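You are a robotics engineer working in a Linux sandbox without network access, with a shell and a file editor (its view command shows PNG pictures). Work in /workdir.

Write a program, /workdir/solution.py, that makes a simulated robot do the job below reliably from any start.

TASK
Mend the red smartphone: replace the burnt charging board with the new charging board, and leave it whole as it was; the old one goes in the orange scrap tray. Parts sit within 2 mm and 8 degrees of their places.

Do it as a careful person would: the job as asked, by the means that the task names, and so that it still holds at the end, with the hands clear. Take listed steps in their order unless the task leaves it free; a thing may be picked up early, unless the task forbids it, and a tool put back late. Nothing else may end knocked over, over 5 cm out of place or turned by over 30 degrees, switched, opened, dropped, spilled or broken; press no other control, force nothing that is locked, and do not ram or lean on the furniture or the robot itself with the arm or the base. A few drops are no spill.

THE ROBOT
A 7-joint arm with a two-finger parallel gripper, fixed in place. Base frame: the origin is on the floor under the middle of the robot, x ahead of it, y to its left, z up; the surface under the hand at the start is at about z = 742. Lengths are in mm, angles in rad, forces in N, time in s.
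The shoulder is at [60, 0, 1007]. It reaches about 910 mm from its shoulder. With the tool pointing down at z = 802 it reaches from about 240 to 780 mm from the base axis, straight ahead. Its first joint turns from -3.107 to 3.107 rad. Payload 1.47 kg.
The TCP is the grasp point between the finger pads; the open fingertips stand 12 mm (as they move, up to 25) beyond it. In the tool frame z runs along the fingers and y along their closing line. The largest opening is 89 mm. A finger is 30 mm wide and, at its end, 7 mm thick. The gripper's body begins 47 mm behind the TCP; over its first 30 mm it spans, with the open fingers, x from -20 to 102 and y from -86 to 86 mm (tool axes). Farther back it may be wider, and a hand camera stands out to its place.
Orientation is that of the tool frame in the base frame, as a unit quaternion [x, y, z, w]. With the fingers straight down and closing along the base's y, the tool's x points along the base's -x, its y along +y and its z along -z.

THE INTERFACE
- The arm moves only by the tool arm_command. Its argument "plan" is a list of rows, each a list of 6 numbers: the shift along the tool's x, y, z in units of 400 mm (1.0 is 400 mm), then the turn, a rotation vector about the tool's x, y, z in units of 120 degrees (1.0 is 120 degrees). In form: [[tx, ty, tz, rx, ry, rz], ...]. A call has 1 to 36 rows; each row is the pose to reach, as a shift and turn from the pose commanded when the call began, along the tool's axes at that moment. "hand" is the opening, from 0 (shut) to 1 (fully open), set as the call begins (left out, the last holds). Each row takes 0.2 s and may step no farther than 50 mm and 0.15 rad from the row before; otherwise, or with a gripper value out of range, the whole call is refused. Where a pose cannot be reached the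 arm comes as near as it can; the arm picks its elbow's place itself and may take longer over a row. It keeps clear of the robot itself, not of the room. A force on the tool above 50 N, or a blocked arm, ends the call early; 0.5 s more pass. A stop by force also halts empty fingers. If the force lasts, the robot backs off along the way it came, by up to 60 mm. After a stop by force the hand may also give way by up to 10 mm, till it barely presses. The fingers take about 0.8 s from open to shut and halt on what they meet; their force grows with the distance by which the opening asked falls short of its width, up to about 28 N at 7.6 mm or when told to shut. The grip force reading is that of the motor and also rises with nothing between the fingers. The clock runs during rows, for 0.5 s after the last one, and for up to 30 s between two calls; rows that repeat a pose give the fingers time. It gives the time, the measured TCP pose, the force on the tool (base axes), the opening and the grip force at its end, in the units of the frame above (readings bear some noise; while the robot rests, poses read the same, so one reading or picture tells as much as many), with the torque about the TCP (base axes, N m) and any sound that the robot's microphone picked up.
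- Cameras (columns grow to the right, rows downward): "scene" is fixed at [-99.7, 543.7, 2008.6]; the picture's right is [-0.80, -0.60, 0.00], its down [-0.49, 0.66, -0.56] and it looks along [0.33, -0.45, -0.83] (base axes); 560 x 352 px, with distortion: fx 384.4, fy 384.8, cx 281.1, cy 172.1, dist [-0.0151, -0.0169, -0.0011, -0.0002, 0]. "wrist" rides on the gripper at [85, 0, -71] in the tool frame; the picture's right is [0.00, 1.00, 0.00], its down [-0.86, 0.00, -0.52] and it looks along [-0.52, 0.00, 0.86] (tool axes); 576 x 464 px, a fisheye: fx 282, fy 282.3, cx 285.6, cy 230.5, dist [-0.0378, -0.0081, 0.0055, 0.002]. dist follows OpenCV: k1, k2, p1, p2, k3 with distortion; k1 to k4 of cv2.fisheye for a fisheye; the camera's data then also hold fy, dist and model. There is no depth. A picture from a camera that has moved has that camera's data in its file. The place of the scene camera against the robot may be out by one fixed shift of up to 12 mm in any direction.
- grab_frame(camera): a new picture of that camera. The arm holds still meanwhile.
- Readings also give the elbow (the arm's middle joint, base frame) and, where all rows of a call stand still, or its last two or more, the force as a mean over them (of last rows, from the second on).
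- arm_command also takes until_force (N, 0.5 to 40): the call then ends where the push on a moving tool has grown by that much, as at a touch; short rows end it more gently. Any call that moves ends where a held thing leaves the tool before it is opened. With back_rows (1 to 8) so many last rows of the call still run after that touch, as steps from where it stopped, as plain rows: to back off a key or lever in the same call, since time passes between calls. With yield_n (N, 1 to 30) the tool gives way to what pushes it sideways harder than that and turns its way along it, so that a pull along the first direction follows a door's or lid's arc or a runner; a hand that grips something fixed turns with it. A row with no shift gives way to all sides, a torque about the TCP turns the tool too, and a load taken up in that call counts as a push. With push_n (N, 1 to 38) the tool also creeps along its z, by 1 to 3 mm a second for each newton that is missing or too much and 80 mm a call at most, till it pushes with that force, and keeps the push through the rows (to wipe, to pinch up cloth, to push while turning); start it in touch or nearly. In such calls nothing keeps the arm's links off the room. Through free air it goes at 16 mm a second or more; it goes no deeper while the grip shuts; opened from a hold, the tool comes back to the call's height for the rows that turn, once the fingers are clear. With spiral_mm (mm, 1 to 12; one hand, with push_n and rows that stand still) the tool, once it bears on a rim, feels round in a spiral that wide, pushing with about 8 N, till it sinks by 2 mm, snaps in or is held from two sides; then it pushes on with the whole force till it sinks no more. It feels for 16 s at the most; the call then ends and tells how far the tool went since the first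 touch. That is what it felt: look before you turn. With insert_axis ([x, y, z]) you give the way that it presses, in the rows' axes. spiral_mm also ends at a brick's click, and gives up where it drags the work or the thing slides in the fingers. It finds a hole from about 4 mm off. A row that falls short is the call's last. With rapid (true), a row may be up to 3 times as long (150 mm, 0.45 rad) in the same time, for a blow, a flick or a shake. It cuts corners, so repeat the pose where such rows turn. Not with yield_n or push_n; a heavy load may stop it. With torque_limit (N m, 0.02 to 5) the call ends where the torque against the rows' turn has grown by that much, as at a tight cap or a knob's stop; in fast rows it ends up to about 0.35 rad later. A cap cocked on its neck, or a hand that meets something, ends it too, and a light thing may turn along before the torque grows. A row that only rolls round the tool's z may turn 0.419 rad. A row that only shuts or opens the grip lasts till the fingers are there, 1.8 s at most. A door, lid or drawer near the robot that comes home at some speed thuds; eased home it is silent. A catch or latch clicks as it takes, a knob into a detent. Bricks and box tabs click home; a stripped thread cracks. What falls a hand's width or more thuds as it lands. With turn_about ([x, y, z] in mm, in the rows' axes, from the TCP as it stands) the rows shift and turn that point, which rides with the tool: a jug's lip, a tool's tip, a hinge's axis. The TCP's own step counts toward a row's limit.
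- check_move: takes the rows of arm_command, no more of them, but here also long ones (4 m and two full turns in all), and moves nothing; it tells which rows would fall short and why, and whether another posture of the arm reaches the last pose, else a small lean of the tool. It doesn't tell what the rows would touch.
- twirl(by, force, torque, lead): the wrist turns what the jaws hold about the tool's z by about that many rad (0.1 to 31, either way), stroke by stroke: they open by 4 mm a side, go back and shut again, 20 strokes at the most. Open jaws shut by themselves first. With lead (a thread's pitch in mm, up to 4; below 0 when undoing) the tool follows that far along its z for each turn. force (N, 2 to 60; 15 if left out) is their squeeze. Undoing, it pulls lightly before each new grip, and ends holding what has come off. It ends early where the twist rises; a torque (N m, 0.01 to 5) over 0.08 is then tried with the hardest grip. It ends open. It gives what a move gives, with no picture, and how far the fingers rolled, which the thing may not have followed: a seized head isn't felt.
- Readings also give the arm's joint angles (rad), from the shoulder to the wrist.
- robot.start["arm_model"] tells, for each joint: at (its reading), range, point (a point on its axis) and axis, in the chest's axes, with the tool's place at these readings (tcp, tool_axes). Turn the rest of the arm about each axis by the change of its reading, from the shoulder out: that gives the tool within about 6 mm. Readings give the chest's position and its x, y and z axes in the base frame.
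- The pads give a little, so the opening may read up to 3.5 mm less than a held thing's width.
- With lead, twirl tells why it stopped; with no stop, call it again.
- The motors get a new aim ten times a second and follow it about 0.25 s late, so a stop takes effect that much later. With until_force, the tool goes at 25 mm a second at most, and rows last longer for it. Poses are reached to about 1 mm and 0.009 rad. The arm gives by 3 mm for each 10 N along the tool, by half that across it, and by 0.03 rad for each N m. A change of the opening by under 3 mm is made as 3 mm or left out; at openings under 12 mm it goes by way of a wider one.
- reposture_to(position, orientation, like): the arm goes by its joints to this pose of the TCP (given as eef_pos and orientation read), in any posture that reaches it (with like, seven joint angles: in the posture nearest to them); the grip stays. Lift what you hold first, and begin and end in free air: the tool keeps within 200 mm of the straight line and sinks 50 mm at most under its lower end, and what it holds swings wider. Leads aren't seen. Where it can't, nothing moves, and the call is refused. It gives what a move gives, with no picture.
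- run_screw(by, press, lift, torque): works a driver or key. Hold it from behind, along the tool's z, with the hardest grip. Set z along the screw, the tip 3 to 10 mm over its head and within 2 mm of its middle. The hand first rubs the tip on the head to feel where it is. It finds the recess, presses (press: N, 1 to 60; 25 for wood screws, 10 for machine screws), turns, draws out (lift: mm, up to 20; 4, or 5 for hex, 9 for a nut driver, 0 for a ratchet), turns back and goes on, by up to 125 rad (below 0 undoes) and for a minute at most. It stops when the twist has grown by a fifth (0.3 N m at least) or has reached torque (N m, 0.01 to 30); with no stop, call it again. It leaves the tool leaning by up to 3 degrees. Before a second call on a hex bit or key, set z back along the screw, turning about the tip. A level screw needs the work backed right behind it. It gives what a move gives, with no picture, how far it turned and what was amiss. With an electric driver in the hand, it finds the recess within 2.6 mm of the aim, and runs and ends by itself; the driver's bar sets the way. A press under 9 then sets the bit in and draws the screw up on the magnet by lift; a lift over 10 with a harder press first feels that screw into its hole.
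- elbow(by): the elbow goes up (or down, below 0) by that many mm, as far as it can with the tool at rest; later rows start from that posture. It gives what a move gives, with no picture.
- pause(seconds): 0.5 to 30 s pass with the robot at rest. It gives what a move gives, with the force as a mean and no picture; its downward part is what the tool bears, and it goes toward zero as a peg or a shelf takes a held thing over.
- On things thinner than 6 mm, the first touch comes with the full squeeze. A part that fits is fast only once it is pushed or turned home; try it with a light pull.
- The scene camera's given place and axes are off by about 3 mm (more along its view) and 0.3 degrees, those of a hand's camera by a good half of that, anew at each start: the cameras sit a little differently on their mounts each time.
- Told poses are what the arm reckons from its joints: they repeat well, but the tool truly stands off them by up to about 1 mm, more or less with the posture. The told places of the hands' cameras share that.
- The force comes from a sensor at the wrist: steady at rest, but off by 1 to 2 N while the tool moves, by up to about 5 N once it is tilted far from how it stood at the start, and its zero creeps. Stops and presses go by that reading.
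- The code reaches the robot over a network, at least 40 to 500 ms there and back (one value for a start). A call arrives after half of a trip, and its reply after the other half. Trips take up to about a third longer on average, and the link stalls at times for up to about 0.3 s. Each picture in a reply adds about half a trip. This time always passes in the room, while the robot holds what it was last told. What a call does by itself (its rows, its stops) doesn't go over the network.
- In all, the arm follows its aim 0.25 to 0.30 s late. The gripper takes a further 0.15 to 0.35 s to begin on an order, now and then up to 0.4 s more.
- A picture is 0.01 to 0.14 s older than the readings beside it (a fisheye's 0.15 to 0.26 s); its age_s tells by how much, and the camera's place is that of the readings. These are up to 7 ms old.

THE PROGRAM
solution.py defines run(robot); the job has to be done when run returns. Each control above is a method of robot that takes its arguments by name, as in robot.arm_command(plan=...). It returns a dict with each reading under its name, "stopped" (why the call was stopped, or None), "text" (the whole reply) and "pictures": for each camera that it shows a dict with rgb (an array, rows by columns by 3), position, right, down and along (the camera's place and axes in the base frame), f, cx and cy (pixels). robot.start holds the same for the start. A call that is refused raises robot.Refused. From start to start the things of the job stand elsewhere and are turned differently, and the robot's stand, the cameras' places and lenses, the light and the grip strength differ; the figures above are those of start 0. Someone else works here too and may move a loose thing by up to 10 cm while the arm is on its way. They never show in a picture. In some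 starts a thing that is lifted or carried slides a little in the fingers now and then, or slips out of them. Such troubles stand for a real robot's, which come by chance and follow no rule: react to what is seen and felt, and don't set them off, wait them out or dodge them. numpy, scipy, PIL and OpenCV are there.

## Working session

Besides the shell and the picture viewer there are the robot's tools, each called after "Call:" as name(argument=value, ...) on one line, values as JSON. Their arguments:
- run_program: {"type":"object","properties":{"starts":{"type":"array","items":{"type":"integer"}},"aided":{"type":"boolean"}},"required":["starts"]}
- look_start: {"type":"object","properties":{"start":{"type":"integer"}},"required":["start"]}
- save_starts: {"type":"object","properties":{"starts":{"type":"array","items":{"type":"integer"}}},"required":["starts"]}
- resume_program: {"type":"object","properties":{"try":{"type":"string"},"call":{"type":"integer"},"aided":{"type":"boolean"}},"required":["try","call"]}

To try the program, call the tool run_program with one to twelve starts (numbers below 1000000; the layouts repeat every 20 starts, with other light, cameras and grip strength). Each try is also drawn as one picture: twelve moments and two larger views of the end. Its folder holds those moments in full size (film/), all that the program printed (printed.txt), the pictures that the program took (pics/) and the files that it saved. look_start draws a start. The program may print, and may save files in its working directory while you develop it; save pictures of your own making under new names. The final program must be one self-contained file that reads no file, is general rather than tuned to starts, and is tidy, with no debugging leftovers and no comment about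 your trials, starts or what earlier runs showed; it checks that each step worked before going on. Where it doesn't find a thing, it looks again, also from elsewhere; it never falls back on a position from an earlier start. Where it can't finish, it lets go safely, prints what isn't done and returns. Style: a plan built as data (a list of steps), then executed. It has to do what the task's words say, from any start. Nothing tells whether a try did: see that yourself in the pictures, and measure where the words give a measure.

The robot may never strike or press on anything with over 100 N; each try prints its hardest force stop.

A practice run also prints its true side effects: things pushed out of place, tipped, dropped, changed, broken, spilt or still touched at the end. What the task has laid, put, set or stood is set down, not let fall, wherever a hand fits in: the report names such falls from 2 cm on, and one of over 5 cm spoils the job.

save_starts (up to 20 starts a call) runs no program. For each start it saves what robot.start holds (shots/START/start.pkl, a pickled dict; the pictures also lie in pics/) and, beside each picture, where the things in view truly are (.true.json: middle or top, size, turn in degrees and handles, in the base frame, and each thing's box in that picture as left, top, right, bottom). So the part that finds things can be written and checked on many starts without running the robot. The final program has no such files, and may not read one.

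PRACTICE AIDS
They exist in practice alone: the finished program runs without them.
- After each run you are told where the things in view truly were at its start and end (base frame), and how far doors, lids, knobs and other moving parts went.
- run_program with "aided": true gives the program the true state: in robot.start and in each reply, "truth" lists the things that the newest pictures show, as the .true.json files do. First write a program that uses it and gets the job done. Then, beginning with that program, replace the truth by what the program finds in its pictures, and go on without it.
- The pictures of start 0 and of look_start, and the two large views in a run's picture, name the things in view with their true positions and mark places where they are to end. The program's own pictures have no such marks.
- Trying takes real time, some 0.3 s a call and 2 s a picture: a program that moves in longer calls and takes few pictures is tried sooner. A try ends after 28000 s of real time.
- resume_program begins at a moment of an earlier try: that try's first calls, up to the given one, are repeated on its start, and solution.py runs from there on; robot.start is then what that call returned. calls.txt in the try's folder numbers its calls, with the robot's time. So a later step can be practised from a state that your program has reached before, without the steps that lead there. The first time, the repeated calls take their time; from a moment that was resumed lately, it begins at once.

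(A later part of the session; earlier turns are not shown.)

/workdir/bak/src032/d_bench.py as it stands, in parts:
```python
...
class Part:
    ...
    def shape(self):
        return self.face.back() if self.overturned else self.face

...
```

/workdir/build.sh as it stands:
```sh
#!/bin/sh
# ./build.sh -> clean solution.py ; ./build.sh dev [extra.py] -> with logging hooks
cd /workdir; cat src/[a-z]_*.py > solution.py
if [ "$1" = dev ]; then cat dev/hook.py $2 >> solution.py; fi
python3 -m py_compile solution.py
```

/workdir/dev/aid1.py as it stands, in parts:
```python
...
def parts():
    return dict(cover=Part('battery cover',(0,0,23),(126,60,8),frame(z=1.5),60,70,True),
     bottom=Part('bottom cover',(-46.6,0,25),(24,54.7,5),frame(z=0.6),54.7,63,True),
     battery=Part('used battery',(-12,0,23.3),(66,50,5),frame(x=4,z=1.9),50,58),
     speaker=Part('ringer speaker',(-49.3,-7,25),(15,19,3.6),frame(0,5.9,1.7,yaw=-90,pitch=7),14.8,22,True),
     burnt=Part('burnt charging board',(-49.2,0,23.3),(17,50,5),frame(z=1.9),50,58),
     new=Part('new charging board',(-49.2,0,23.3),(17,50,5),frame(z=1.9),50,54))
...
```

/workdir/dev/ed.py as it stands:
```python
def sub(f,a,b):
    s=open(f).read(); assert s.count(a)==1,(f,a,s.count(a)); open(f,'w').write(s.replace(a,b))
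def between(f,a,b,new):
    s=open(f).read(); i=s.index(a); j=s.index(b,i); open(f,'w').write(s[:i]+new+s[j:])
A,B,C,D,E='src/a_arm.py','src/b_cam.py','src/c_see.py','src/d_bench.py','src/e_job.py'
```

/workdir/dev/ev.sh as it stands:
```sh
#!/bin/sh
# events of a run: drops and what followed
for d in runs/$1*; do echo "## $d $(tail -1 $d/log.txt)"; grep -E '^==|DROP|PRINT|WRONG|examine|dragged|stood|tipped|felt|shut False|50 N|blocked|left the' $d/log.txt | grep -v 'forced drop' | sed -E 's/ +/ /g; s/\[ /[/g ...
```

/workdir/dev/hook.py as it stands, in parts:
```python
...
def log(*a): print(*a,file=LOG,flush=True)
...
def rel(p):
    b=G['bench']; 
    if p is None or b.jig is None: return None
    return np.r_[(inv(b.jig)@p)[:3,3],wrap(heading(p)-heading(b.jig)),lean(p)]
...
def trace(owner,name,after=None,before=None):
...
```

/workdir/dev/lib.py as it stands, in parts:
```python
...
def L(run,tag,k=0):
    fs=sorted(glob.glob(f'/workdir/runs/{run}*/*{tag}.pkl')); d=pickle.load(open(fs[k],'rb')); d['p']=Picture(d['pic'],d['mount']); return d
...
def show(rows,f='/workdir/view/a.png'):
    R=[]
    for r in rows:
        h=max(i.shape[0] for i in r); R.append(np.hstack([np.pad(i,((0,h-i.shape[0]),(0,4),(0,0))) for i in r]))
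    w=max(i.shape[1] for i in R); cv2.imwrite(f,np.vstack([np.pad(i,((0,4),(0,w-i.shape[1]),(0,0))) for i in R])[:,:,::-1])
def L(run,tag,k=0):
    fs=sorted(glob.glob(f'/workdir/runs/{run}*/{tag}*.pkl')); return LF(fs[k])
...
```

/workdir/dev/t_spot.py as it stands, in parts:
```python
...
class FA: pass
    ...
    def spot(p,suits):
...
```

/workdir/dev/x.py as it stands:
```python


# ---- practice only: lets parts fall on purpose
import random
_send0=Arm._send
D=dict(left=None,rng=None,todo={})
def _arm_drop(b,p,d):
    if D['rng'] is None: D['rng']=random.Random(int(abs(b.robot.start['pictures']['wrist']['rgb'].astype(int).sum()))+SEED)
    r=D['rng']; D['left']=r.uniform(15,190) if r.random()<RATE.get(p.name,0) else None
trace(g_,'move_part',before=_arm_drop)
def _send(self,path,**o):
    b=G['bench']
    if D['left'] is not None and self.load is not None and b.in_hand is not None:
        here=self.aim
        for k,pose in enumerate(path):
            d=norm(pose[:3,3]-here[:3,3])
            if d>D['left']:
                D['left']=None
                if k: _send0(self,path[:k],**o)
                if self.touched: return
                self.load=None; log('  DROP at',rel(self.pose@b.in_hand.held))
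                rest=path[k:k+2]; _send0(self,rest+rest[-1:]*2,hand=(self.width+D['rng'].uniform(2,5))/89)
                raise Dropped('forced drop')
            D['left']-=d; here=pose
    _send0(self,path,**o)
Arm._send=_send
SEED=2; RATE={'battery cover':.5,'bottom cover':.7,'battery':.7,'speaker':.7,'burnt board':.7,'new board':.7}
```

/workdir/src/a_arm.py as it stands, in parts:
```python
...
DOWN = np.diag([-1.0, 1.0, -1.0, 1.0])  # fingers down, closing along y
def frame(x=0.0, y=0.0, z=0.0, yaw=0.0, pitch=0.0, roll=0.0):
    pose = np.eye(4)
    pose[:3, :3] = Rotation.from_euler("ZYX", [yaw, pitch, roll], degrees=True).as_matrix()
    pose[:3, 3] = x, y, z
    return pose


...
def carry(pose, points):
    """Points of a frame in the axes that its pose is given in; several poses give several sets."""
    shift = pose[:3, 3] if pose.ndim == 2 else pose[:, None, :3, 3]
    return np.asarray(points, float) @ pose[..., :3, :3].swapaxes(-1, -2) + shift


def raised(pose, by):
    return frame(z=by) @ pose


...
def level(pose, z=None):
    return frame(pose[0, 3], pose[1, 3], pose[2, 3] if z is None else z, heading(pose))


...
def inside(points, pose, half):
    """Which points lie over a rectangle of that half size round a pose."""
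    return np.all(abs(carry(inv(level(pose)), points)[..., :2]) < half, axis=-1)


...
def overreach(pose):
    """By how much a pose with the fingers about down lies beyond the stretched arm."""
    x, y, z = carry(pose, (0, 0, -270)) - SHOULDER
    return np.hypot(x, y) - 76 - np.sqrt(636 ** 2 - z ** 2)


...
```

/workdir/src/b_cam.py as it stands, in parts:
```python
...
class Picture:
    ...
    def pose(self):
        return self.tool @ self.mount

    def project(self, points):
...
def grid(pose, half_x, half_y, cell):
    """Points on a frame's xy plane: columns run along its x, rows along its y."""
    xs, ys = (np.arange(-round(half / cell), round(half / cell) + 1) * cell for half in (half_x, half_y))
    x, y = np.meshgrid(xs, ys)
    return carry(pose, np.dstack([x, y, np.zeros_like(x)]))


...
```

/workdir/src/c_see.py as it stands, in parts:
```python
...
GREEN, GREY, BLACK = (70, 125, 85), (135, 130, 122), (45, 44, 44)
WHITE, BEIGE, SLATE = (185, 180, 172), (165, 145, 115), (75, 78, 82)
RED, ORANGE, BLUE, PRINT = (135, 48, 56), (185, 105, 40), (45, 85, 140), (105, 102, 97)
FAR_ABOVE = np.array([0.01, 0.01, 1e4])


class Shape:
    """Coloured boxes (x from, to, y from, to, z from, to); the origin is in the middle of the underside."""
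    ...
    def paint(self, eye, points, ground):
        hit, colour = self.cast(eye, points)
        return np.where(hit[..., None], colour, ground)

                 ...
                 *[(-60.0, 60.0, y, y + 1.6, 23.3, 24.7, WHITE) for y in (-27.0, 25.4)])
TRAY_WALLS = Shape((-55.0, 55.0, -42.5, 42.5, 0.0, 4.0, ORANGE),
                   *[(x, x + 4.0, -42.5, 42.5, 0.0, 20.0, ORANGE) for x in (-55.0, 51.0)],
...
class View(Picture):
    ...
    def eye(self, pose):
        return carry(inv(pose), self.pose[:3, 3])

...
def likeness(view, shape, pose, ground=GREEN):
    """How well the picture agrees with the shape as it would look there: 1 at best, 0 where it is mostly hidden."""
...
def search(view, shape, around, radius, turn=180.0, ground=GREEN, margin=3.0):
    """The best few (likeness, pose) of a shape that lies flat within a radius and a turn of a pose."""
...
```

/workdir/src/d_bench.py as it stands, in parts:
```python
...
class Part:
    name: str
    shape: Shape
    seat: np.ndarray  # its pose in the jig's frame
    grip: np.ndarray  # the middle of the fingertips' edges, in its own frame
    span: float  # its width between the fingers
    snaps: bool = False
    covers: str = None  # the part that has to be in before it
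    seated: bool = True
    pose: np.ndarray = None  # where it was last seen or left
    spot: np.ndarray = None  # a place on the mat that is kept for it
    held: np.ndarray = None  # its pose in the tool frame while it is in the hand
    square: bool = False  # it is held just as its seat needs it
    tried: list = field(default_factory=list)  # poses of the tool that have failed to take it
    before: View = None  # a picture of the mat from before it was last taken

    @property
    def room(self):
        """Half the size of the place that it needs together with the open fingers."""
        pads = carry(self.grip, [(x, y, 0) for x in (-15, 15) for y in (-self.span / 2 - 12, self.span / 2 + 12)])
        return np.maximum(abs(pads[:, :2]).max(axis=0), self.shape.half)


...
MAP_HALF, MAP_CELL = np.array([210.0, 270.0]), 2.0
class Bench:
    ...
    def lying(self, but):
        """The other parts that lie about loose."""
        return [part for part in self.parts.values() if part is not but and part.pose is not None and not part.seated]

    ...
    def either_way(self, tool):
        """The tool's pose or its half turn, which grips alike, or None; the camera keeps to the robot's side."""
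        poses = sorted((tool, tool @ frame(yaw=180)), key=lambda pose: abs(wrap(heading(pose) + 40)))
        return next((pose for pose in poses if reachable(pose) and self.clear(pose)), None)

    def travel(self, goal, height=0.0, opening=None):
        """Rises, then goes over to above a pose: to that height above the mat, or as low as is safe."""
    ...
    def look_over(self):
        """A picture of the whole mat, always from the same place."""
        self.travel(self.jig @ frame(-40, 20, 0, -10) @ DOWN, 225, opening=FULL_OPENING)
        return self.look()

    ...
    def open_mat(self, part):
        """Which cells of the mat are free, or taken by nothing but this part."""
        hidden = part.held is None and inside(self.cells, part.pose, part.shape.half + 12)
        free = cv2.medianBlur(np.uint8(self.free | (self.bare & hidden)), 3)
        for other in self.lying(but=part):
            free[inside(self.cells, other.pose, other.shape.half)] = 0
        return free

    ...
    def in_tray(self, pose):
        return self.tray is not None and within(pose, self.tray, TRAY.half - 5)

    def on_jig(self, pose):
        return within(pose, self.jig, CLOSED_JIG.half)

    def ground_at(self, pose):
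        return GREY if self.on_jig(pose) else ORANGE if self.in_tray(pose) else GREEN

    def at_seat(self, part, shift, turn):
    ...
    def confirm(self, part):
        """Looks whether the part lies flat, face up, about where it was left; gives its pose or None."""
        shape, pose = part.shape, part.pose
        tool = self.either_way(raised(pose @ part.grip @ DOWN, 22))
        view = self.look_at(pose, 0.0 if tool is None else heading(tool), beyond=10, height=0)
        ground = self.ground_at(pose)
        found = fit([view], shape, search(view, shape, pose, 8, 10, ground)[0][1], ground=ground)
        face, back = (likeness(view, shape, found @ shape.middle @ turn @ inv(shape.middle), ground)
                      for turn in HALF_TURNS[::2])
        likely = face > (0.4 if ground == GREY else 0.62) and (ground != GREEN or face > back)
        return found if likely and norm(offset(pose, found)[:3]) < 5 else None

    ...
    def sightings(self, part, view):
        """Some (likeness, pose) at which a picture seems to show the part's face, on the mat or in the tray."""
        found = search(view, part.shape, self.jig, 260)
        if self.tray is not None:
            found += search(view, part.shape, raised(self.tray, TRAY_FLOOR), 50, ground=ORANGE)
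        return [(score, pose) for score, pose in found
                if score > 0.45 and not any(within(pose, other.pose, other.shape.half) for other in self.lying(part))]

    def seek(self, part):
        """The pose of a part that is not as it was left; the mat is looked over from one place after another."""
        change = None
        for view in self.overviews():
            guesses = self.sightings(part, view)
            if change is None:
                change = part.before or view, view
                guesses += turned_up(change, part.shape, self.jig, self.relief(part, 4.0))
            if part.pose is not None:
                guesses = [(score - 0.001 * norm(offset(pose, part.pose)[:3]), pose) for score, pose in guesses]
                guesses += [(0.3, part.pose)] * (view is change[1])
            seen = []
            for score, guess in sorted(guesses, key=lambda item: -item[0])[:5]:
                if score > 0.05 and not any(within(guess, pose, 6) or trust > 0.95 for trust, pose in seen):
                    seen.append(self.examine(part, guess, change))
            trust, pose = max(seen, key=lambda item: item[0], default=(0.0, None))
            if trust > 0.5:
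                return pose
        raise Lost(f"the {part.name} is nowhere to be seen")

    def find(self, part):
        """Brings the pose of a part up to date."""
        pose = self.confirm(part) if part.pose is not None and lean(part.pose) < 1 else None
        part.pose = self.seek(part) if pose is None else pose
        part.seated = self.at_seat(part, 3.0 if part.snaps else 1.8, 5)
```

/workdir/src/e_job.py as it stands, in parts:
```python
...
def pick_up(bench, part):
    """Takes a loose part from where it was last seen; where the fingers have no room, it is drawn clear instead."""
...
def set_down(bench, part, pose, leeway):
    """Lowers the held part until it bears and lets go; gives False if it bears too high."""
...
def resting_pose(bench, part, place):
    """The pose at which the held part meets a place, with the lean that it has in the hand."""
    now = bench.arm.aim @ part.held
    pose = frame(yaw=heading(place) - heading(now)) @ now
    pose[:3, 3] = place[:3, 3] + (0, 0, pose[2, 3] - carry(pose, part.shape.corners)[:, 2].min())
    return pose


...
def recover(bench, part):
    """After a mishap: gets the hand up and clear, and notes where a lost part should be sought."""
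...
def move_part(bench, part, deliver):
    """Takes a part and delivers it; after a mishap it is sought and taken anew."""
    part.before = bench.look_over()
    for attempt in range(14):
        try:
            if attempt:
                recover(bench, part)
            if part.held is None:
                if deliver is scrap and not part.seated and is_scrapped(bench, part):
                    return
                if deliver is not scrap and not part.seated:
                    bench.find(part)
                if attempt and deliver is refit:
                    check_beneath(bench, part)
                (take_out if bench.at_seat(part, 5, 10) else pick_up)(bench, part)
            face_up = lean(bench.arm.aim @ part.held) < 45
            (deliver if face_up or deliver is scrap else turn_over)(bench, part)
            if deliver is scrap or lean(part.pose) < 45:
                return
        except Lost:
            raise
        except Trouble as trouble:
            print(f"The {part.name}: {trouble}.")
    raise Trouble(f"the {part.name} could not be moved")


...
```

View /workdir/view/a.png

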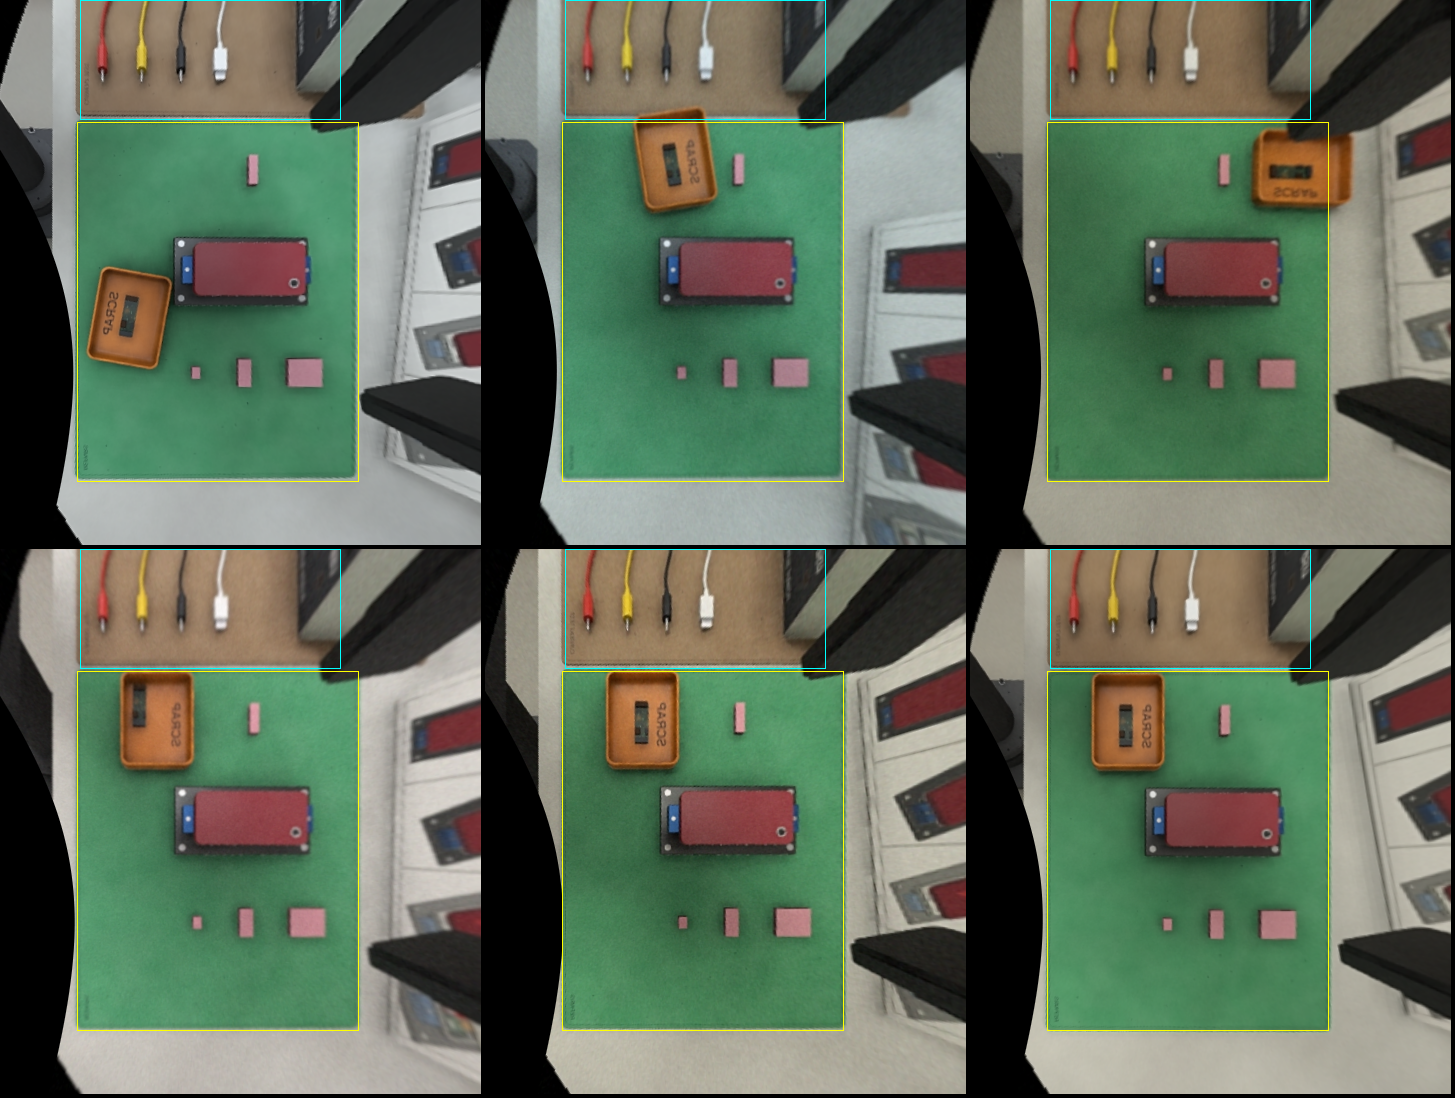

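```bash
cd /workdir && python3 - <<'E'
exec(open('dev/ed.py').read())
sub(C,'''RED, ORANGE, BLUE, PRINT = (135, 48, 56), (185, 105, 40), (45, 85, 140), (105, 102, 97)
''','''RED, ORANGE, BLUE, PRINT = (135, 48, 56), (185, 105, 40), (45, 85, 140), (105, 102, 97)
BROWN, TABLE = (145, 119, 90), (172, 168, 155)
''')
sub(C,'''TRAY_WALLS = Shape(''','''MATS = Shape((-203.0, 148.0, -187.0, 262.0, -1.0, 0.0, GREEN), (-203.0, 230.0, -600.0, -191.0, -1.0, 0.0, BROWN))
TRAY_WALLS = Shape(''')
sub(D,'''    before: View = None  # a picture of the mat from before it was last taken
''','''    before: View = None  # a picture of the mat from before it last left its place
''')
sub(D,'''        return GREY if self.on_jig(pose) else ORANGE if self.in_tray(pose) else GREEN
''','''        """The colour of what lies round a place."""
        beside = MATS.paint(FAR_ABOVE, grid(inv(self.jig) @ level(pose, self.mat), 16, 16, 4), TABLE).mean(axis=(0, 1))
        return GREY if self.on_jig(pose) else ORANGE if self.in_tray(pose) else tuple(beside)

    def take_stock(self):
        """Keeps a new picture of the whole mat for each part that it shows where it was left."""
        view = self.look_over()
        for part in self.parts.values():
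            if part.seated or likeness(view, part.shape, part.pose, self.ground_at(part.pose)) > 0.5:
                part.before = view
''')
sub(D,'''(ground != GREEN or face > back)''','''(ground in (GREY, ORANGE) or face > back)''')
sub(D,'''        """Some (likeness, pose) at which a picture seems to show the part's face, on the mat or in the tray."""
        found = search(view, part.shape, self.jig, 260)
''','''        """Some (likeness, pose) at which a picture seems to show the part's face: on or off the mat, or in the tray."""
        found = search(view, part.shape, self.jig, 260)
        around, radius = (self.jig, 290) if part.pose is None else (level(part.pose, self.mat), 130)
        for ground in (BROWN, TABLE):
            found += [(score, pose) for score, pose in search(view, part.shape, around, radius, ground=ground)
                      if self.ground_at(pose) not in (GREEN, GREY, ORANGE)]
''')
sub(D,'''                change = part.before or view, view
''','''                part.before = part.before or view
                change = part.before, view
''')
sub(E,'''    part.before = bench.look_over()
''','''    bench.take_stock()
''')
E
cat > dev/mover.py <<'E'


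# ---- practice only: the robot itself shifts a lying part off the mat, and forgets it
import random
MV=dict(rng=None,done=set())
def _fits(b,p,spot):
    pts=carry(inv(b.jig)@spot,grid(np.eye(4),*(p.room+2),3).reshape(-1,3)); x,y=pts[:,0],pts[:,1]
    body=carry(inv(b.jig)@spot,p.shape.corners)
    if body[:,0].min()<-232 or x.max()>160 or np.any((y<-219)&(x>55)) or np.any((y<-228)&(x<-10)): return False
    on=(x>-198)&(x<143)&(y>-182)&(y<257); c=np.round((pts[on,:2]+MAP_HALF)/MAP_CELL).astype(int)
    if not b.open_mat(p)[c[:,1],c[:,0]].all(): return False
    if any(inside(carry(b.jig,pts),o.pose,o.room).any() for o in b.lying(p)): return False
    t=raised(spot@p.grip@DOWN,22)
    return overreach(t)<-8 and b.either_way(t) is not None
def _shift(b,part,d):
    if MV['rng'] is None: MV['rng']=random.Random(int(b.robot.start['pictures']['wrist']['rgb'].astype(int).sum())+SEED)
    r=MV['rng']
    for p in b.lying(None):
        if p.name in MV['done'] or p.name=='burnt board' or not (p is part or r.random()<.15): continue
        MV['done'].add(p.name); b.take_stock(); b.find(p); old=p.pose; cands=[]
        for _ in range(1500):
            a=r.uniform(0,6.283); dd=r.uniform(40,125); s=frame(dd*np.cos(a),dd*np.sin(a))@old@frame(yaw=r.uniform(-20,20))
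            q=carry(inv(b.jig)@s,p.shape.corners); out=max(-203-q[:,0].min(),q[:,0].max()-148,-187-q[:,1].min(),q[:,1].max()-262)
            if out>8 and _fits(b,p,s): cands.append(s)
            if len(cands)>=1: break
        if not cands: log('  NOMOVE',p.name); continue
        try:
            pick_up(b,p); pose=resting_pose(b,p,cands[0]); b.travel(pose@inv(p.held)); set_down(b,p,pose,30)
            log('  MOVED',p.name,rel(old)[:2],'->',rel(p.pose)[[0,1,3]]); p.pose=old
        except Trouble as t:
            log('  MOVER FAILED',t); recover(b,p)
trace(g_,'move_part',before=_shift)
E
sed -i 's/grep -E .^==|DROP|/grep -E '"'"'^==|MOVE|DROP|/' dev/ev.sh; grep -o "grep -E.\{40\}" dev/ev.sh
(cat dev/mover.py; echo "SEED=1") > dev/x.py; ./build.sh dev dev/x.py; awk 'length>120' src/*.py
```

```text
grep -E '^==|MOVE|DROP|PRINT|WRONG|examine|drag
```

Call:
run_program(starts=[236,300,301,305,311,317], aided=true)

```text
start 236: the program ran to its end; ended at 869 s after 455 calls; force stops 0; side effects: none; picture: runs/040_start236/film.png
truly, at the start (base frame, mm): new charging board middle [518.0, 271.0, 744.0], turned -55.0 degrees; battery cover middle [570.0, 400.0, 769.0], turned -90.0 degrees; orange scrap tray top [434.0, 433.0, 746.0], turned 87.0 degrees; yellow plug middle [448.0, 144.0, 748.0], turned 0.0 degrees; black plug middle [496.0, 144.0, 748.0], turned 0.0 degrees; red plug middle [400.0, 144.0, 748.0], turned 0.0 degrees; white plug middle [544.0, 142.0, 746.0], turned 0.0 degrees; scrap tray middle [434.0, 433.0, 752.0], turned 87.0 degrees
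truly, at the end (base frame, mm): battery cover middle [570.0, 400.0, 769.0], turned -90.0 degrees; burnt charging board middle [433.0, 431.0, 748.0], turned -93.0 degrees; orange scrap tray top [434.0, 433.0, 746.0], turned 87.0 degrees; scrap tray middle [434.0, 433.0, 752.0], turned 87.0 degrees; yellow plug middle [448.0, 144.0, 748.0], turned 0.0 degrees; red plug middle [400.0, 144.0, 748.0], turned 0.0 degrees; black plug middle [496.0, 144.0, 748.0], turned 0.0 degrees; white plug middle [544.0, 142.0, 746.0], turned 0.0 degrees; leaflet middle [883.0, 396.0, 873.0], turned -81.0 degrees
The battery: it has to be taken anew.
The phone is whole again with the new charging board, and the burnt one lies in the scrap tray.

start 300: the program ran to its end; ended at 826 s after 448 calls; force stops 0; side effects: none; picture: runs/040_start300/film.png
truly, at the start (base frame, mm): new charging board middle [354.0, 255.0, 744.0], turned -58.0 degrees; battery cover middle [470.0, 400.0, 769.0], turned -90.0 degrees; orange scrap tray top [337.0, 382.0, 746.0], turned 83.0 degrees; scrap tray middle [337.0, 382.0, 752.0], turned 83.0 degrees; red plug middle [300.0, 144.0, 748.0], turned 0.0 degrees; yellow plug middle [348.0, 144.0, 748.0], turned 0.0 degrees; black plug middle [396.0, 144.0, 748.0], turned 0.0 degrees
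truly, at the end (base frame, mm): battery cover middle [470.0, 400.0, 769.0], turned -90.0 degrees; burnt charging board middle [336.0, 384.0, 748.0], turned -97.0 degrees; orange scrap tray top [337.0, 382.0, 746.0], turned 83.0 degrees; scrap tray middle [337.0, 382.0, 752.0], turned 83.0 degrees; yellow plug middle [348.0, 144.0, 748.0], turned 0.0 degrees; red plug middle [300.0, 144.0, 748.0], turned 0.0 degrees; black plug middle [396.0, 144.0, 748.0], turned 0.0 degrees; white plug middle [444.0, 142.0, 746.0], turned 0.0 degrees; leaflet middle [756.0, 433.0, 873.0], turned -87.0 degrees
The speaker: it has to be taken anew.
The phone is whole again with the new charging board, and the burnt one lies in the scrap tray.

start 301: the program ran to its end; ended at 184 s after 80 calls; force stops 0; side effects: none; picture: runs/040_start301/film.png
truly, at the start (base frame, mm): new charging board middle [495.0, 122.0, 744.0], turned -96.0 degrees; battery cover middle [470.0, 300.0, 769.0], turned -90.0 degrees; orange scrap tray top [400.0, 168.0, 746.0], turned -14.0 degrees; white plug middle [444.0, 42.0, 746.0], turned 0.0 degrees; black plug middle [396.0, 44.0, 748.0], turned 0.0 degrees; yellow plug middle [348.0, 44.0, 748.0], turned 0.0 degrees; red plug middle [300.0, 44.0, 748.0], turned 0.0 degrees; scrap tray middle [400.0, 168.0, 752.0], turned -14.0 degrees; wiring chart middle [826.0, -170.0, 873.0], turned -90.0 degrees
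truly, at the end (base frame, mm): new charging board middle [361.0, 298.0, 744.0], turned -90.0 degrees; battery cover middle [470.0, 300.0, 769.0], turned -90.0 degrees; orange scrap tray top [400.0, 168.0, 746.0], turned -14.0 degrees; scrap tray middle [400.0, 168.0, 752.0], turned -14.0 degrees; yellow plug middle [348.0, 44.0, 748.0], turned 0.0 degrees; black plug middle [396.0, 44.0, 748.0], turned 0.0 degrees; red plug middle [300.0, 44.0, 748.0], turned 0.0 degrees; white plug middle [444.0, 42.0, 746.0], turned 0.0 degrees; leaflet middle [745.0, 404.0, 873.0], turned -92.0 degrees
Stopped, since something is in the hand's way. Not done: take off: battery cover; keep room for: battery; take off: bottom cover; take off: battery; take off: speaker; throw out: burnt board; put in: new board; put in: speaker; put in: battery; put in: bottom cover; put in: battery cover; throw out: burnt board.

start 305: the program ran to its end; ended at 2029 s after 670 calls; force stops 0; side effects: none; picture: runs/040_start305/film.png
truly, at the start (base frame, mm): new charging board middle [542.0, 169.0, 744.0], turned -103.0 degrees; battery cover middle [570.0, 350.0, 769.0], turned -90.0 degrees; orange scrap tray top [465.0, 232.0, 746.0], turned -90.0 degrees; scrap tray middle [465.0, 232.0, 752.0], turned -90.0 degrees; black plug middle [496.0, 94.0, 748.0], turned 0.0 degrees; yellow plug middle [448.0, 94.0, 748.0], turned 0.0 degrees; red plug middle [400.0, 94.0, 748.0], turned 0.0 degrees; white plug middle [544.0, 92.0, 746.0], turned 0.0 degrees
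truly, at the end (base frame, mm): used battery middle [463.0, 480.0, 744.0], turned -90.0 degrees; ringer speaker middle [532.0, 429.0, 744.0], turned -90.0 degrees; battery cover middle [441.0, 376.0, 746.0], turned 15.0 degrees; burnt charging board middle [464.0, 230.0, 748.0], turned -91.0 degrees; orange scrap tray top [465.0, 231.0, 746.0], turned -90.0 degrees; scrap tray middle [465.0, 231.0, 752.0], turned -90.0 degrees; yellow plug middle [448.0, 94.0, 748.0], turned 0.0 degrees; black plug middle [496.0, 94.0, 748.0], turned 0.0 degrees; red plug middle [400.0, 94.0, 748.0], turned 0.0 degrees; white plug middle [544.0, 92.0, 746.0], turned 0.0 degrees; leaflet middle [844.0, 443.0, 873.0], turned -88.0 degrees
The new board: the fingers missed it.
The new board: the fingers missed it.
The new board: the fingers missed it.
The new board: the fingers missed it.
The new board: the fingers missed it.
The new board: the fingers missed it.
The new board: the fingers had no room round it.
The new board: the fingers missed it.
The new board: the fingers had no room round it.
The new board: the fingers missed it.
The new board: the fingers missed it.
The new board: the fingers missed it.
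The new board: the fingers had no room round it.
The new board: the fingers missed it.
Stopped, since the new board could not be moved. Not done: put in: new board; put in: speaker; put in: battery; put in: bottom cover; put in: battery cover; throw out: burnt board.

start 311: the program ran to its end; ended at 1232 s after 540 calls; force stops 0; side effects: none; picture: runs/040_start311/film.png
truly, at the start (base frame, mm): new charging board middle [468.0, 189.0, 744.0], turned -84.0 degrees; battery cover middle [470.0, 300.0, 769.0], turned -90.0 degrees; orange scrap tray top [365.0, 182.0, 746.0], turned -90.0 degrees; scrap tray middle [365.0, 182.0, 752.0], turned -90.0 degrees
truly, at the end (base frame, mm): battery cover middle [470.0, 300.0, 769.0], turned -90.0 degrees; burnt charging board middle [364.0, 180.0, 748.0], turned -90.0 degrees; orange scrap tray top [365.0, 182.0, 746.0], turned -90.0 degrees; scrap tray middle [365.0, 182.0, 752.0], turned -90.0 degrees; black plug middle [396.0, 44.0, 748.0], turned 0.0 degrees; yellow plug middle [348.0, 44.0, 748.0], turned 0.0 degrees; white plug middle [444.0, 42.0, 746.0], turned 0.0 degrees; red plug middle [300.0, 44.0, 748.0], turned 0.0 degrees; leaflet middle [746.0, 325.0, 873.0], turned -95.0 degrees
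The speaker: it slipped out of the fingers.
The speaker: it has to be taken anew.
The battery cover: the fingers missed it.
The battery cover: the fingers missed it.
The battery cover: the fingers missed it.
The battery cover: the fingers missed it.
The battery cover: it has to be taken anew.
The phone is whole again with the new charging board, and the burnt one lies in the scrap tray.

start 317: the program ran to its end; ended at 1200 s after 524 calls; force stops 1, the hardest at 50 N; side effects: none; picture: runs/040_start317/film.png
truly, at the start (base frame, mm): new charging board middle [561.0, 146.0, 744.0], turned -99.0 degrees; battery cover middle [520.0, 300.0, 769.0], turned -90.0 degrees; orange scrap tray top [419.0, 191.0, 746.0], turned -80.0 degrees; yellow plug middle [398.0, 44.0, 748.0], turned 0.0 degrees; red plug middle [350.0, 44.0, 748.0], turned 0.0 degrees; black plug middle [446.0, 44.0, 748.0], turned 0.0 degrees; white plug middle [494.0, 42.0, 746.0], turned 0.0 degrees; scrap tray middle [419.0, 191.0, 752.0], turned -80.0 degrees
truly, at the end (base frame, mm): battery cover middle [520.0, 300.0, 769.0], turned -90.0 degrees; burnt charging board middle [419.0, 190.0, 748.0], turned -81.0 degrees; orange scrap tray top [419.0, 191.0, 746.0], turned -81.0 degrees; scrap tray middle [419.0, 191.0, 752.0], turned -81.0 degrees; black plug middle [446.0, 44.0, 748.0], turned 0.0 degrees; yellow plug middle [398.0, 44.0, 748.0], turned 0.0 degrees; white plug middle [494.0, 42.0, 746.0], turned 0.0 degrees; red plug middle [350.0, 44.0, 748.0], turned 0.0 degrees; leaflet middle [831.0, 307.0, 873.0], turned -99.0 degrees
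The new board: the arm was stopped by something in its way.
The new board: it slipped out of the fingers.
The new board: it has to be taken anew.
The battery: it has to be taken anew.
The phone is whole again with the new charging board, and the burnt one lies in the scrap tray.
```

```bash
cd /workdir && dev/ev.sh 040 | cut -c1-170 | awk '/^## /{n=0} {if(n++<26)print}'; echo; tail -22 runs/040_start301/log.txt | cut -c1-200; tail -8 runs/040_start301/moves.txt | cut -c1-200
```

```text
## runs/040_start236 end calls 455 t 868.5 cpu 180

 ex11 98 [71 88 0] [-51 -129 2 35 0] T [-53 -128 1] 35 0
== battery cover lay_aside MOVED new board [-51 -129] -> [-35 -187 46]
== burnt board scrap NOMOVE bottom cover
== new board refit
 ex38 129 [108 72 62] [-35 -187 2 46 0] T [-38 -186 1] 46 0 f55:-26 f55:-20 MOVED battery [74 -93] -> [-6 -180 -18] f19:-5 MOVED speaker [-17 -78] -> [-68 -185 -1]
== speaker refit
 ex49 42 [23 63 0] [-54 125 1 1 0] T [-71 -184 1] -2 0
 ex51 130 [107 74 52] [-68 -185 1 -1 0] T [-71 -184 1] -2 0 f19:-8 f65:-27 MOVED battery cover [-141 -106] -> [-106 -132 -86]
== battery refit
 ex60 164 [145 61 100] [-3 -181 2 -19 0] T [-10 -179 1] -18 0 f55:-23> anew. f55:-25
== battery cover refit
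 ex75 129 [104 82 51] [-106 -132 4 -86 0] T [-108 -130 3] -86 0 f65:-29
== burnt board scrapOK

## runs/040_start300 end calls 448 t 825.6 cpu 195

 ex11 89 [63 87 0] [-116 -145 2 32 0] T [-116 -145 1] 32 0
 ex13 0 [34 -2 0] [138 232 2 -0 180] T [-116 -145 1] 32 0
 ex15 0 [62 41 0] [-196 -161 2 179 180] T [-116 -145 1] 32 0
== bottom cover lay_aside MOVED new board [-116 -144] -> [-194 -118 38]
== battery lay_aside MOVED battery cover [-130 93] -> [-154 170 12]
== speaker lay_aside NOMOVE bottom cover
== new board refit
 ex44 120 [97 77 62] [-195 -119 2 38 0] T [-195 -120 1] 38 0 f55:-28 f19:-5 MOVED speaker [50 -78] -> [50 -192 5]
== speaker refit confirm 50 None None T [51 -191 1] 5 0
 ex53 0 [21 56 -4] [-53 124 1 0 0] T [51 -191 1] 5 0
 ex55 116 [94 72 50] [51 -191 1 4 0] T [51 -191 1] 5 0 f19:27 f20:-1> anew. f19:-7 f55:-26 MOVED battery [-37 -95] -> [-128 -174 14]
== battery refit
 ex69 166 [145 69 114] [-125 -174 2 14 0] T [-129 -176 1] 15 0 f55:-27
== battery cover refit
 ex80 117 [93 78 99] [-154 170 4 12 0] T [-155 170 3] 13 0 f65:-29
== burnt board scrapOK

## runs/040_start301 end calls 80 t 183.6 cpu 65

 ex11 85 [62 76 0] [25 -177 2 -5 0] T [26 -178 2] -6 0
 ex13 0 [38 9 0] [136 234 2 -179 180] T [26 -178 2] -6 0
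 ex15 0 [60 34 0] [-195 -163 2 -178 180] T [26 -178 2] -6 0 f55:18 f56:54 f22:4 MOVER FAILED something is in the hand's wayPRINT Stopped since something is in the hand's 

## runs/040_start305 end calls 670 t 2029.1 cpu 931

 ex11 89 [67 73 0] [-28 -180 2 -12 0] T [-27 -182 2] -13 0
 ex13 0 [8 0 0] [136 216 2 3 180] T [-27 -182 2] -13 0
 ex15 0 [5 0 0] [135 232 2 5 180] T [-27 -182 2] -13 0
== battery cover lay_aside MOVED new board [-28 -180] -> [34 -207 0]
== speaker lay_aside MOVED battery cover [-137 13] -> [-177 40 104]
== burnt board scrap MOVED bottom cover [-33 -90] -> [38 -186 -12]
== new board refit
 ex44 57 [52 16 24] [21 -166 2 166 180] T [35 -210 2] 1 0
 ex46 66 [55 36 37] [31 -217 2 10 0] T [35 -210 2] 1 0
 ex48 72 [76 -11 60] [-148 82 10 -166 180] T [35 -210 2] 1 0
 ex50 67 [46 68 43] [-106 -119 8 -0 0] T [35 -210 2] 1 0
 ex52 0 [49 26 1] [-44 -179 2 91 180] T [35 -210 2] 1 0 f56:-9 shut False w 41 off [-0 -0 43 -179 -0 -0] F [-0 -0 1] z 12.6> the fingers missed it.
 ex55 64 [67 -12 60] [-132 20 10 -165 180] T [35 -210 2] 1 0
 ex57 74 [77 -11 59] [-162 -31 10 104 180] T [35 -210 2] 1 0
 ex59 69 [72 -10 43] [-107 95 2 -91 180] T [35 -210 2] 1 0
 ex61 73 [76 -12 59] [-146 76 10 -166 180] T [35 -210 2] 1 0
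 ex63 68 [47 67 41] [-106 -119 8 -0 0] T [35 -210 2] 1 0 f59:3 shut False w 41 off [0 0 43 -180 0 0] F [-0 -0 1] z 12.6> the fingers missed it.
 ex66 76 [79 -10 57] [-160 -30 10 104 180] T [35 -210 2] 1 0
 ex68 70 [50 66 41] [-106 -119 8 -0 0] T [35 -210 2] 1 0
 ex70 0 [65 4 9] [-195 124 2 -179 180] T [35 -210 2] 1 0
 ex72 70 [73 -11 42] [-105 95 2 -90 180] T [35 -210 2] 1 0 f25:0 shut False w 7 off [0 0 44 127 127 0] F [-0 -0 -0] z 12.6> the fingers missed it.
 ex75 74 [77 -10 60] [-160 -29 10 104 180] T [35 -210 2] 1 0
 ex77 63 [67 -12 60] [-131 24 10 -165 180] T [35 -210 2] 1 0
 ex79 73 [76 -9 57] [-145 80 6 13 166] T [35 -210 2] 1 0
## runs/040_start311 end calls 540 t 1231.8 cpu 307

 ex11 89 [66 75 0] [-1 -111 2 5 0] T [-2 -111 2] 6 0
 ex13 0 [45 0 0] [118 248 2 -90 180] T [-2 -111 2] 6 0
 ex15 0 [41 9 0] [135 235 2 -178 180] T [-2 -111 2] 6 0
 ex17 0 [47 4 0] [136 234 2 -179 180] T [-2 -111 2] 6 0
 ex19 0 [61 32 0] [-195 -164 2 -179 180] T [-2 -111 2] 6 0
== battery cover lay_aside
 ex29 132 [105 89 80] [-127 73 6 -89 3] T [-127 73 4] -90 0 f68:0 MOVED battery cover [-127 73] -> [-191 121 -86]
== bottom cover lay_aside NOMOVE bottom cover f55:42 f22:1 MOVED new board [-1 -111] -> [17 -233 -3]
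== new board refit
 ex51 149 [122 90 89] [18 -233 2 -4 0] T [18 -234 2] -4 0 f55:-13 f19:-6 MOVED speaker [-113 -26] -> [-215 -51 -13]
== speaker refit
 ex60 118 [93 82 71] [-216 -50 1 -13 0] T [-217 -50 0] -13 0 f19:-4> it slipped out of the fingers. f20:4> anew. f19:-3 f55:-23 MOVED battery [74 -93] -> [-4 -182 -11]
== battery refit
 ex75 162 [143 63 109] [-0 -183 2 -12 0] T [-6 -182 2] -11 0 f55:-23
== battery cover refit
 ex85 127 [101 86 70] [-191 121 6 -86 4] T [-191 121 4] -87 0 f68:3 shut False w 51 off [1 0 -2 0 -0 -0] F [0 -0 1] z 2.79> the fingers missed it.
 ex88 127 [102 85 62] [-196 121 6 -87 4] T [-196 121 4] -87 0 f68:-2 shut False w 50 off [24 0 -0 0 -0 0] F [0 -0 2] z 2.97> the fingers missed it.
 ex91 125 [100 84 59] [-203 120 6 -86 4] T [-203 120 4] -86 0 f68:2 shut False w 50 off [-20 0 -1 -0 -0 0] F [-0 -0 0] z 2.39> the fingers missed it.
 ex94 123 [99 81 55] [-208 120 7 -86 2] T [-208 120 4] -87 4 f68:0 shut False w 50 off [2 0 -1 -0 0 -0] F [-0 -0 -0] z 3.25> the fingers missed it.
 ex97 121 [97 80 46] [-212 119 4 -87 0] T [-212 120 4] -87 4 f65:-30> anew. f65:-29
== burnt board scrapOK

## runs/040_start317 end calls 524 t 1199.6 cpu 256

 ex11 86 [59 87 0] [41 -154 2 -9 0] T [41 -154 2] -9 0
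 ex13 0 [37 1 0] [135 234 2 -0 180] T [41 -154 2] -9 0
 ex15 0 [58 35 0] [-196 -163 2 -179 180] T [41 -154 2] -9 0
 ex17 0 [37 1 0] [135 235 2 -0 180] T [41 -154 2] -9 0
== speaker lay_aside MOVED new board [41 -154] -> [31 -220 -16]
== burnt board scrap MOVED battery cover [-138 25] -> [-184 -10 -104]
== new board refit
 ex44 142 [115 89 81] [30 -221 2 -15 0] T [31 -221 2] -16 0 f55:-10 ! call 211 [] 50 N> the arm was stopped by something in its way.
 ex48 137 [110 88 80] [28 -225 2 -15 0] T [28 -226 2] -16 0 f55:-11 ! call 247 [] left the> it slipped out of the fingers. confirm 50 None None T [9 -61 7] 18 10
 ex53 117 [94 77 65] [9 -60 7 17 12] T [9 -61 7] 18 10 f25:2> anew. f55:-21 NOMOVE speaker
== speaker refit MOVED battery [-110 141] -> [-134 260 8]
== battery refit
 ex71 0 [3 -3 -3] [-208 33 27 -42 86] T [-134 261 2] 9 4
 ex73 0 [9 -4 -2] [-208 39 27 -83 84] T [-134 261 2] 9 4
 ex75 153 [133 68 105] [-130 261 2 7 0] T [-134 261 2] 9 4 f55:-24> anew. f55:-20 f59:-16 MOVED bottom cover [-22 -94] -> [24 -193 -15]
== bottom cover refit
 ex88 162 [144 59 120] [24 -193 2 -15 0] T [24 -194 2] -16 0 f59:-17
== battery cover refit
 ex95 126 [101 82 59] [-184 -10 4 -104 0] T [-184 -11 4] -105 0 f65:-32
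== burnt board scrapOK


jig [469.48 299.7  741.65] -0.07 mount [ 0.48 -0.26  1.09  0.09  0.14  0.17]
  examine 11 85 [62, 76, 0] [  22.86 -177.5     0.  ] -> [  25.08 -177.71    2.5    -5.43    0.  ] truth [  26. -178.    2.] -6.0 0
  examine 13 0 [38, 9, 0] [135.63 233.77   0.  ] -> [ 136.05  234.56    2.5  -179.16  180.  ] truth [  26. -178.    2.] -6.0 0
  examine 15 0 [60, 34, 0] [-193.78 -165.85    0.  ] -> [-195.94 -163.87    2.5  -178.48  180.  ] truth [  26. -178.    2.] -6.0 0
  tray [ -71.21 -132.56    0.    -14.16    0.  ] [ -69. -132.    4.]
  confirm 19 [  25.22 -177.67    0.     -5.73    0.  ] [ 0.14  0.05 -0.3 ] truth [  26. -178.    2.] -6.0 0
  felt 55 [  25.22 -177.67   -5.73    0.  ] 1 18
  felt 56 [  25.22 -177.67   -5.73    0.  ] 1 54
  felt 22 [  25.82 -171.7   -95.73    0.  ] 1 4
  shut True w 16.4 off [-0.01  6.03 -1.38 -0.14 -0.25 89.79] F [0.12 0.22 0.7 ] z 0.0
  MOVER FAILED something is in the hand's way
PRINT Stopped, since something is in the hand's way. Not done: take off: battery cover; keep room for: battery; take off: bottom cover; take off: battery; take off: speaker; throw out: burnt board; pu
  down True [-110.     -2.      0.09    0.      0.3 ]
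  confirm 21 [-109.22   -2.18    0.     -0.37    0.  ] [ 0.7  -0.04 -0.23] truth [-108.   -2.    2.] 0.0 0
end calls 80 t 183.6 cpu 65
72 171.3 touch/set_down 10 [-109.7    4.3   25.5] -90 F [-0.2, -0.2, 0.5] w 16.4 stopped in row 8: the force on the tool changed by as much as was asked; the commanded pose now lies on the row's line,
73 172.7 touch/set_down 4 [-109.9    4.    25.4] -90 F [-0.54, -0.61, 4.35] w 16.4 
74 173.7 ease/set_down 2 [-109.8    4.    25.5] -90 F [-0.3, -0.5, 3.3] w 16.4 
75 175.9 jaws/let_go 6 [-110.     3.8   25.2] -90 F [-0.36, -0.11, 1.55] w 23.7 
76 177.3 let_go/set_down 4 [-110.3    3.9   37.4] -90 F [-0.1, 0.1, -0.4] w 23.7 
77 178.6 travel/look_at 3 [-109.5    3.8   64. ] -90 F [0.1, 0.0, -0.4] w 23.7 
78 181.8 travel/look_at 13 [-100.5   -2.    63.7] 0 F [0.2, 0.0, -0.1] w 23.7 
80 183.6 travel/stand_clear 4 [-100.3   -1.7  150. ] 0 F [0.2, -0.5, -0.1] w 23.7 
```

```bash
cd /workdir && sed -n '/^5[5-9] /p;/^6[0-9] /p' runs/040_start301/moves.txt | cut -c1-150; echo; sed -n '/^20[4-9] /p;/^21[0-3] /p' runs/040_start317/moves.txt | cut -c1-170; cd dev; cat > t_a.py <<'E'
exec(open('lib.py').read())
rows=[]
for run,ns in (('040_start317',(43,44,47,48)),('040_start301',(10,11,19,20))):
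    r=[]
    for n in ns:
        d=L(run,f'{n:03d}'); im=np.uint8(d['p'].rgb).copy(); v=d['p']
        for a,b in (((65,-219,0),(65,-219,108)),((65,-219,108),(200,-219,108)),((65,-219,108),(65,-330,108)),((65,-219,0),(65,-330,0)),((65,-219,0),(200,-219,0))):
            px=v.project(carry(d['jig'],np.linspace(a,b,20))).astype(np.int32); cv2.polylines(im,[px],False,(255,255,0),1)
        r.append(im[:,70:510])
    rows.append(r)
show(rows)
E
python3 t_a.py
```

```text
55 142.8 take_anyhow/pick_up 2 [  25.9 -178.6   28.6] -6 F [0.3, 0.1, 0.1] w 54.9 
56 144.0 travel/feel_down 3 [  25.9 -177.9   64.5] -6 F [-0.2, 0.0, 0.3] w 54.9 
57 147.2 travel/feel_down 13 [  26.1 -172.1   69.6] -96 F [0.0, -0.1, -0.1] w 22.9 
58 149.6 lower/feel_down 9 [  25.6 -172.    35. ] -96 F [-0.1, 0.1, -0.1] w 22.9 
59 151.9 touch/feel_down 7 [  25.6 -171.6   25.4] -96 F [0.3, 0.4, 0.3] w 22.9 stopped in row 7: the force on the tool changed by as much as was asked
60 153.4 touch/feel_down 4 [  25.7 -171.7   25.3] -96 F [-1.22, -0.13, 4.29] w 23.1 
61 154.4 take_anyhow/pick_up 2 [  25.6 -171.7   25.3] -96 F [0.0, 0.4, 0.6] w 22.9 
62 156.6 jaws/shut_on 6 [  25.6 -171.7   25.5] -96 F [0.12, 0.22, 0.7] w 16.4 
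63 158.0 pick_up/_shift 4 [  25.9 -171.8   41. ] -96 F [0.0, 0.1, 0.1] w 16.4 
64 159.0 travel/pick_up 2 [  25.7 -172.    64.4] -96 F [0.3, 0.3, -0.3] w 16.4 
65 160.0 travel/pick_up 2 [  25.9 -171.5   63.2] -96 F [0.0, 0.2, -0.3] w 16.4 
66 161.4 travel/_shift 4 [  26.  -200.6   63.4] -109 F [6.6, 34.7, -6.5] w 16.4 
67 162.4 travel/recover 2 [  25.9 -200.7   63.5] -109 F [6.69, 34.81, -6.58] w 16.4 
68 165.9 travel/lay_aside 14 [-109.3    4.4   63.7] -90 F [-0.1, -0.6, -0.1] w 16.4 

205 465.9 travel/feel_down 11 [  30.5 -221.3   66.8] -16 F [0.4, 0.0, -0.7] w 54.7 
206 468.6 lower/feel_down 9 [  30.2 -221.2   31.8] -16 F [0.4, 0.1, -0.6] w 54.7 
207 471.3 touch/feel_down 9 [  30.7 -221.1   23.3] -16 F [0.2, 0.2, -0.2] w 54.7 stopped in row 9: the force on the tool changed by as much as was asked; the commanded po
208 473.0 touch/feel_down 4 [  30.6 -221.8   23.1] -16 F [0.76, 0.45, 1.48] w 54.7 
209 474.1 settle/take_squarely 1 [  29.8 -221.7   24.7] -16 F [0.4, 0.2, -0.7] w 54.7 
210 475.4 settle/take_squarely 2 [  30.5 -221.7   25.4] -16 F [0.3, -0.1, -0.7] w 54.7 
211 477.1 jaws/shut_on 6 [  31.8 -221.3   29.4] -16 F [-0.15, 0.13, 0.62] w 34.6 stopped in row 1: the force on the tool passed its limit at 50 N (the readings are from a
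212 479.2 jaws/recover 6 [  30.  -221.4   28.7] -16 F [0.19, 0.23, -0.08] w 43.5 
213 480.6 travel/recover 3 [  29.9 -221.1   63.4] -16 F [0.0, 0.0, -0.6] w 43.5 
```

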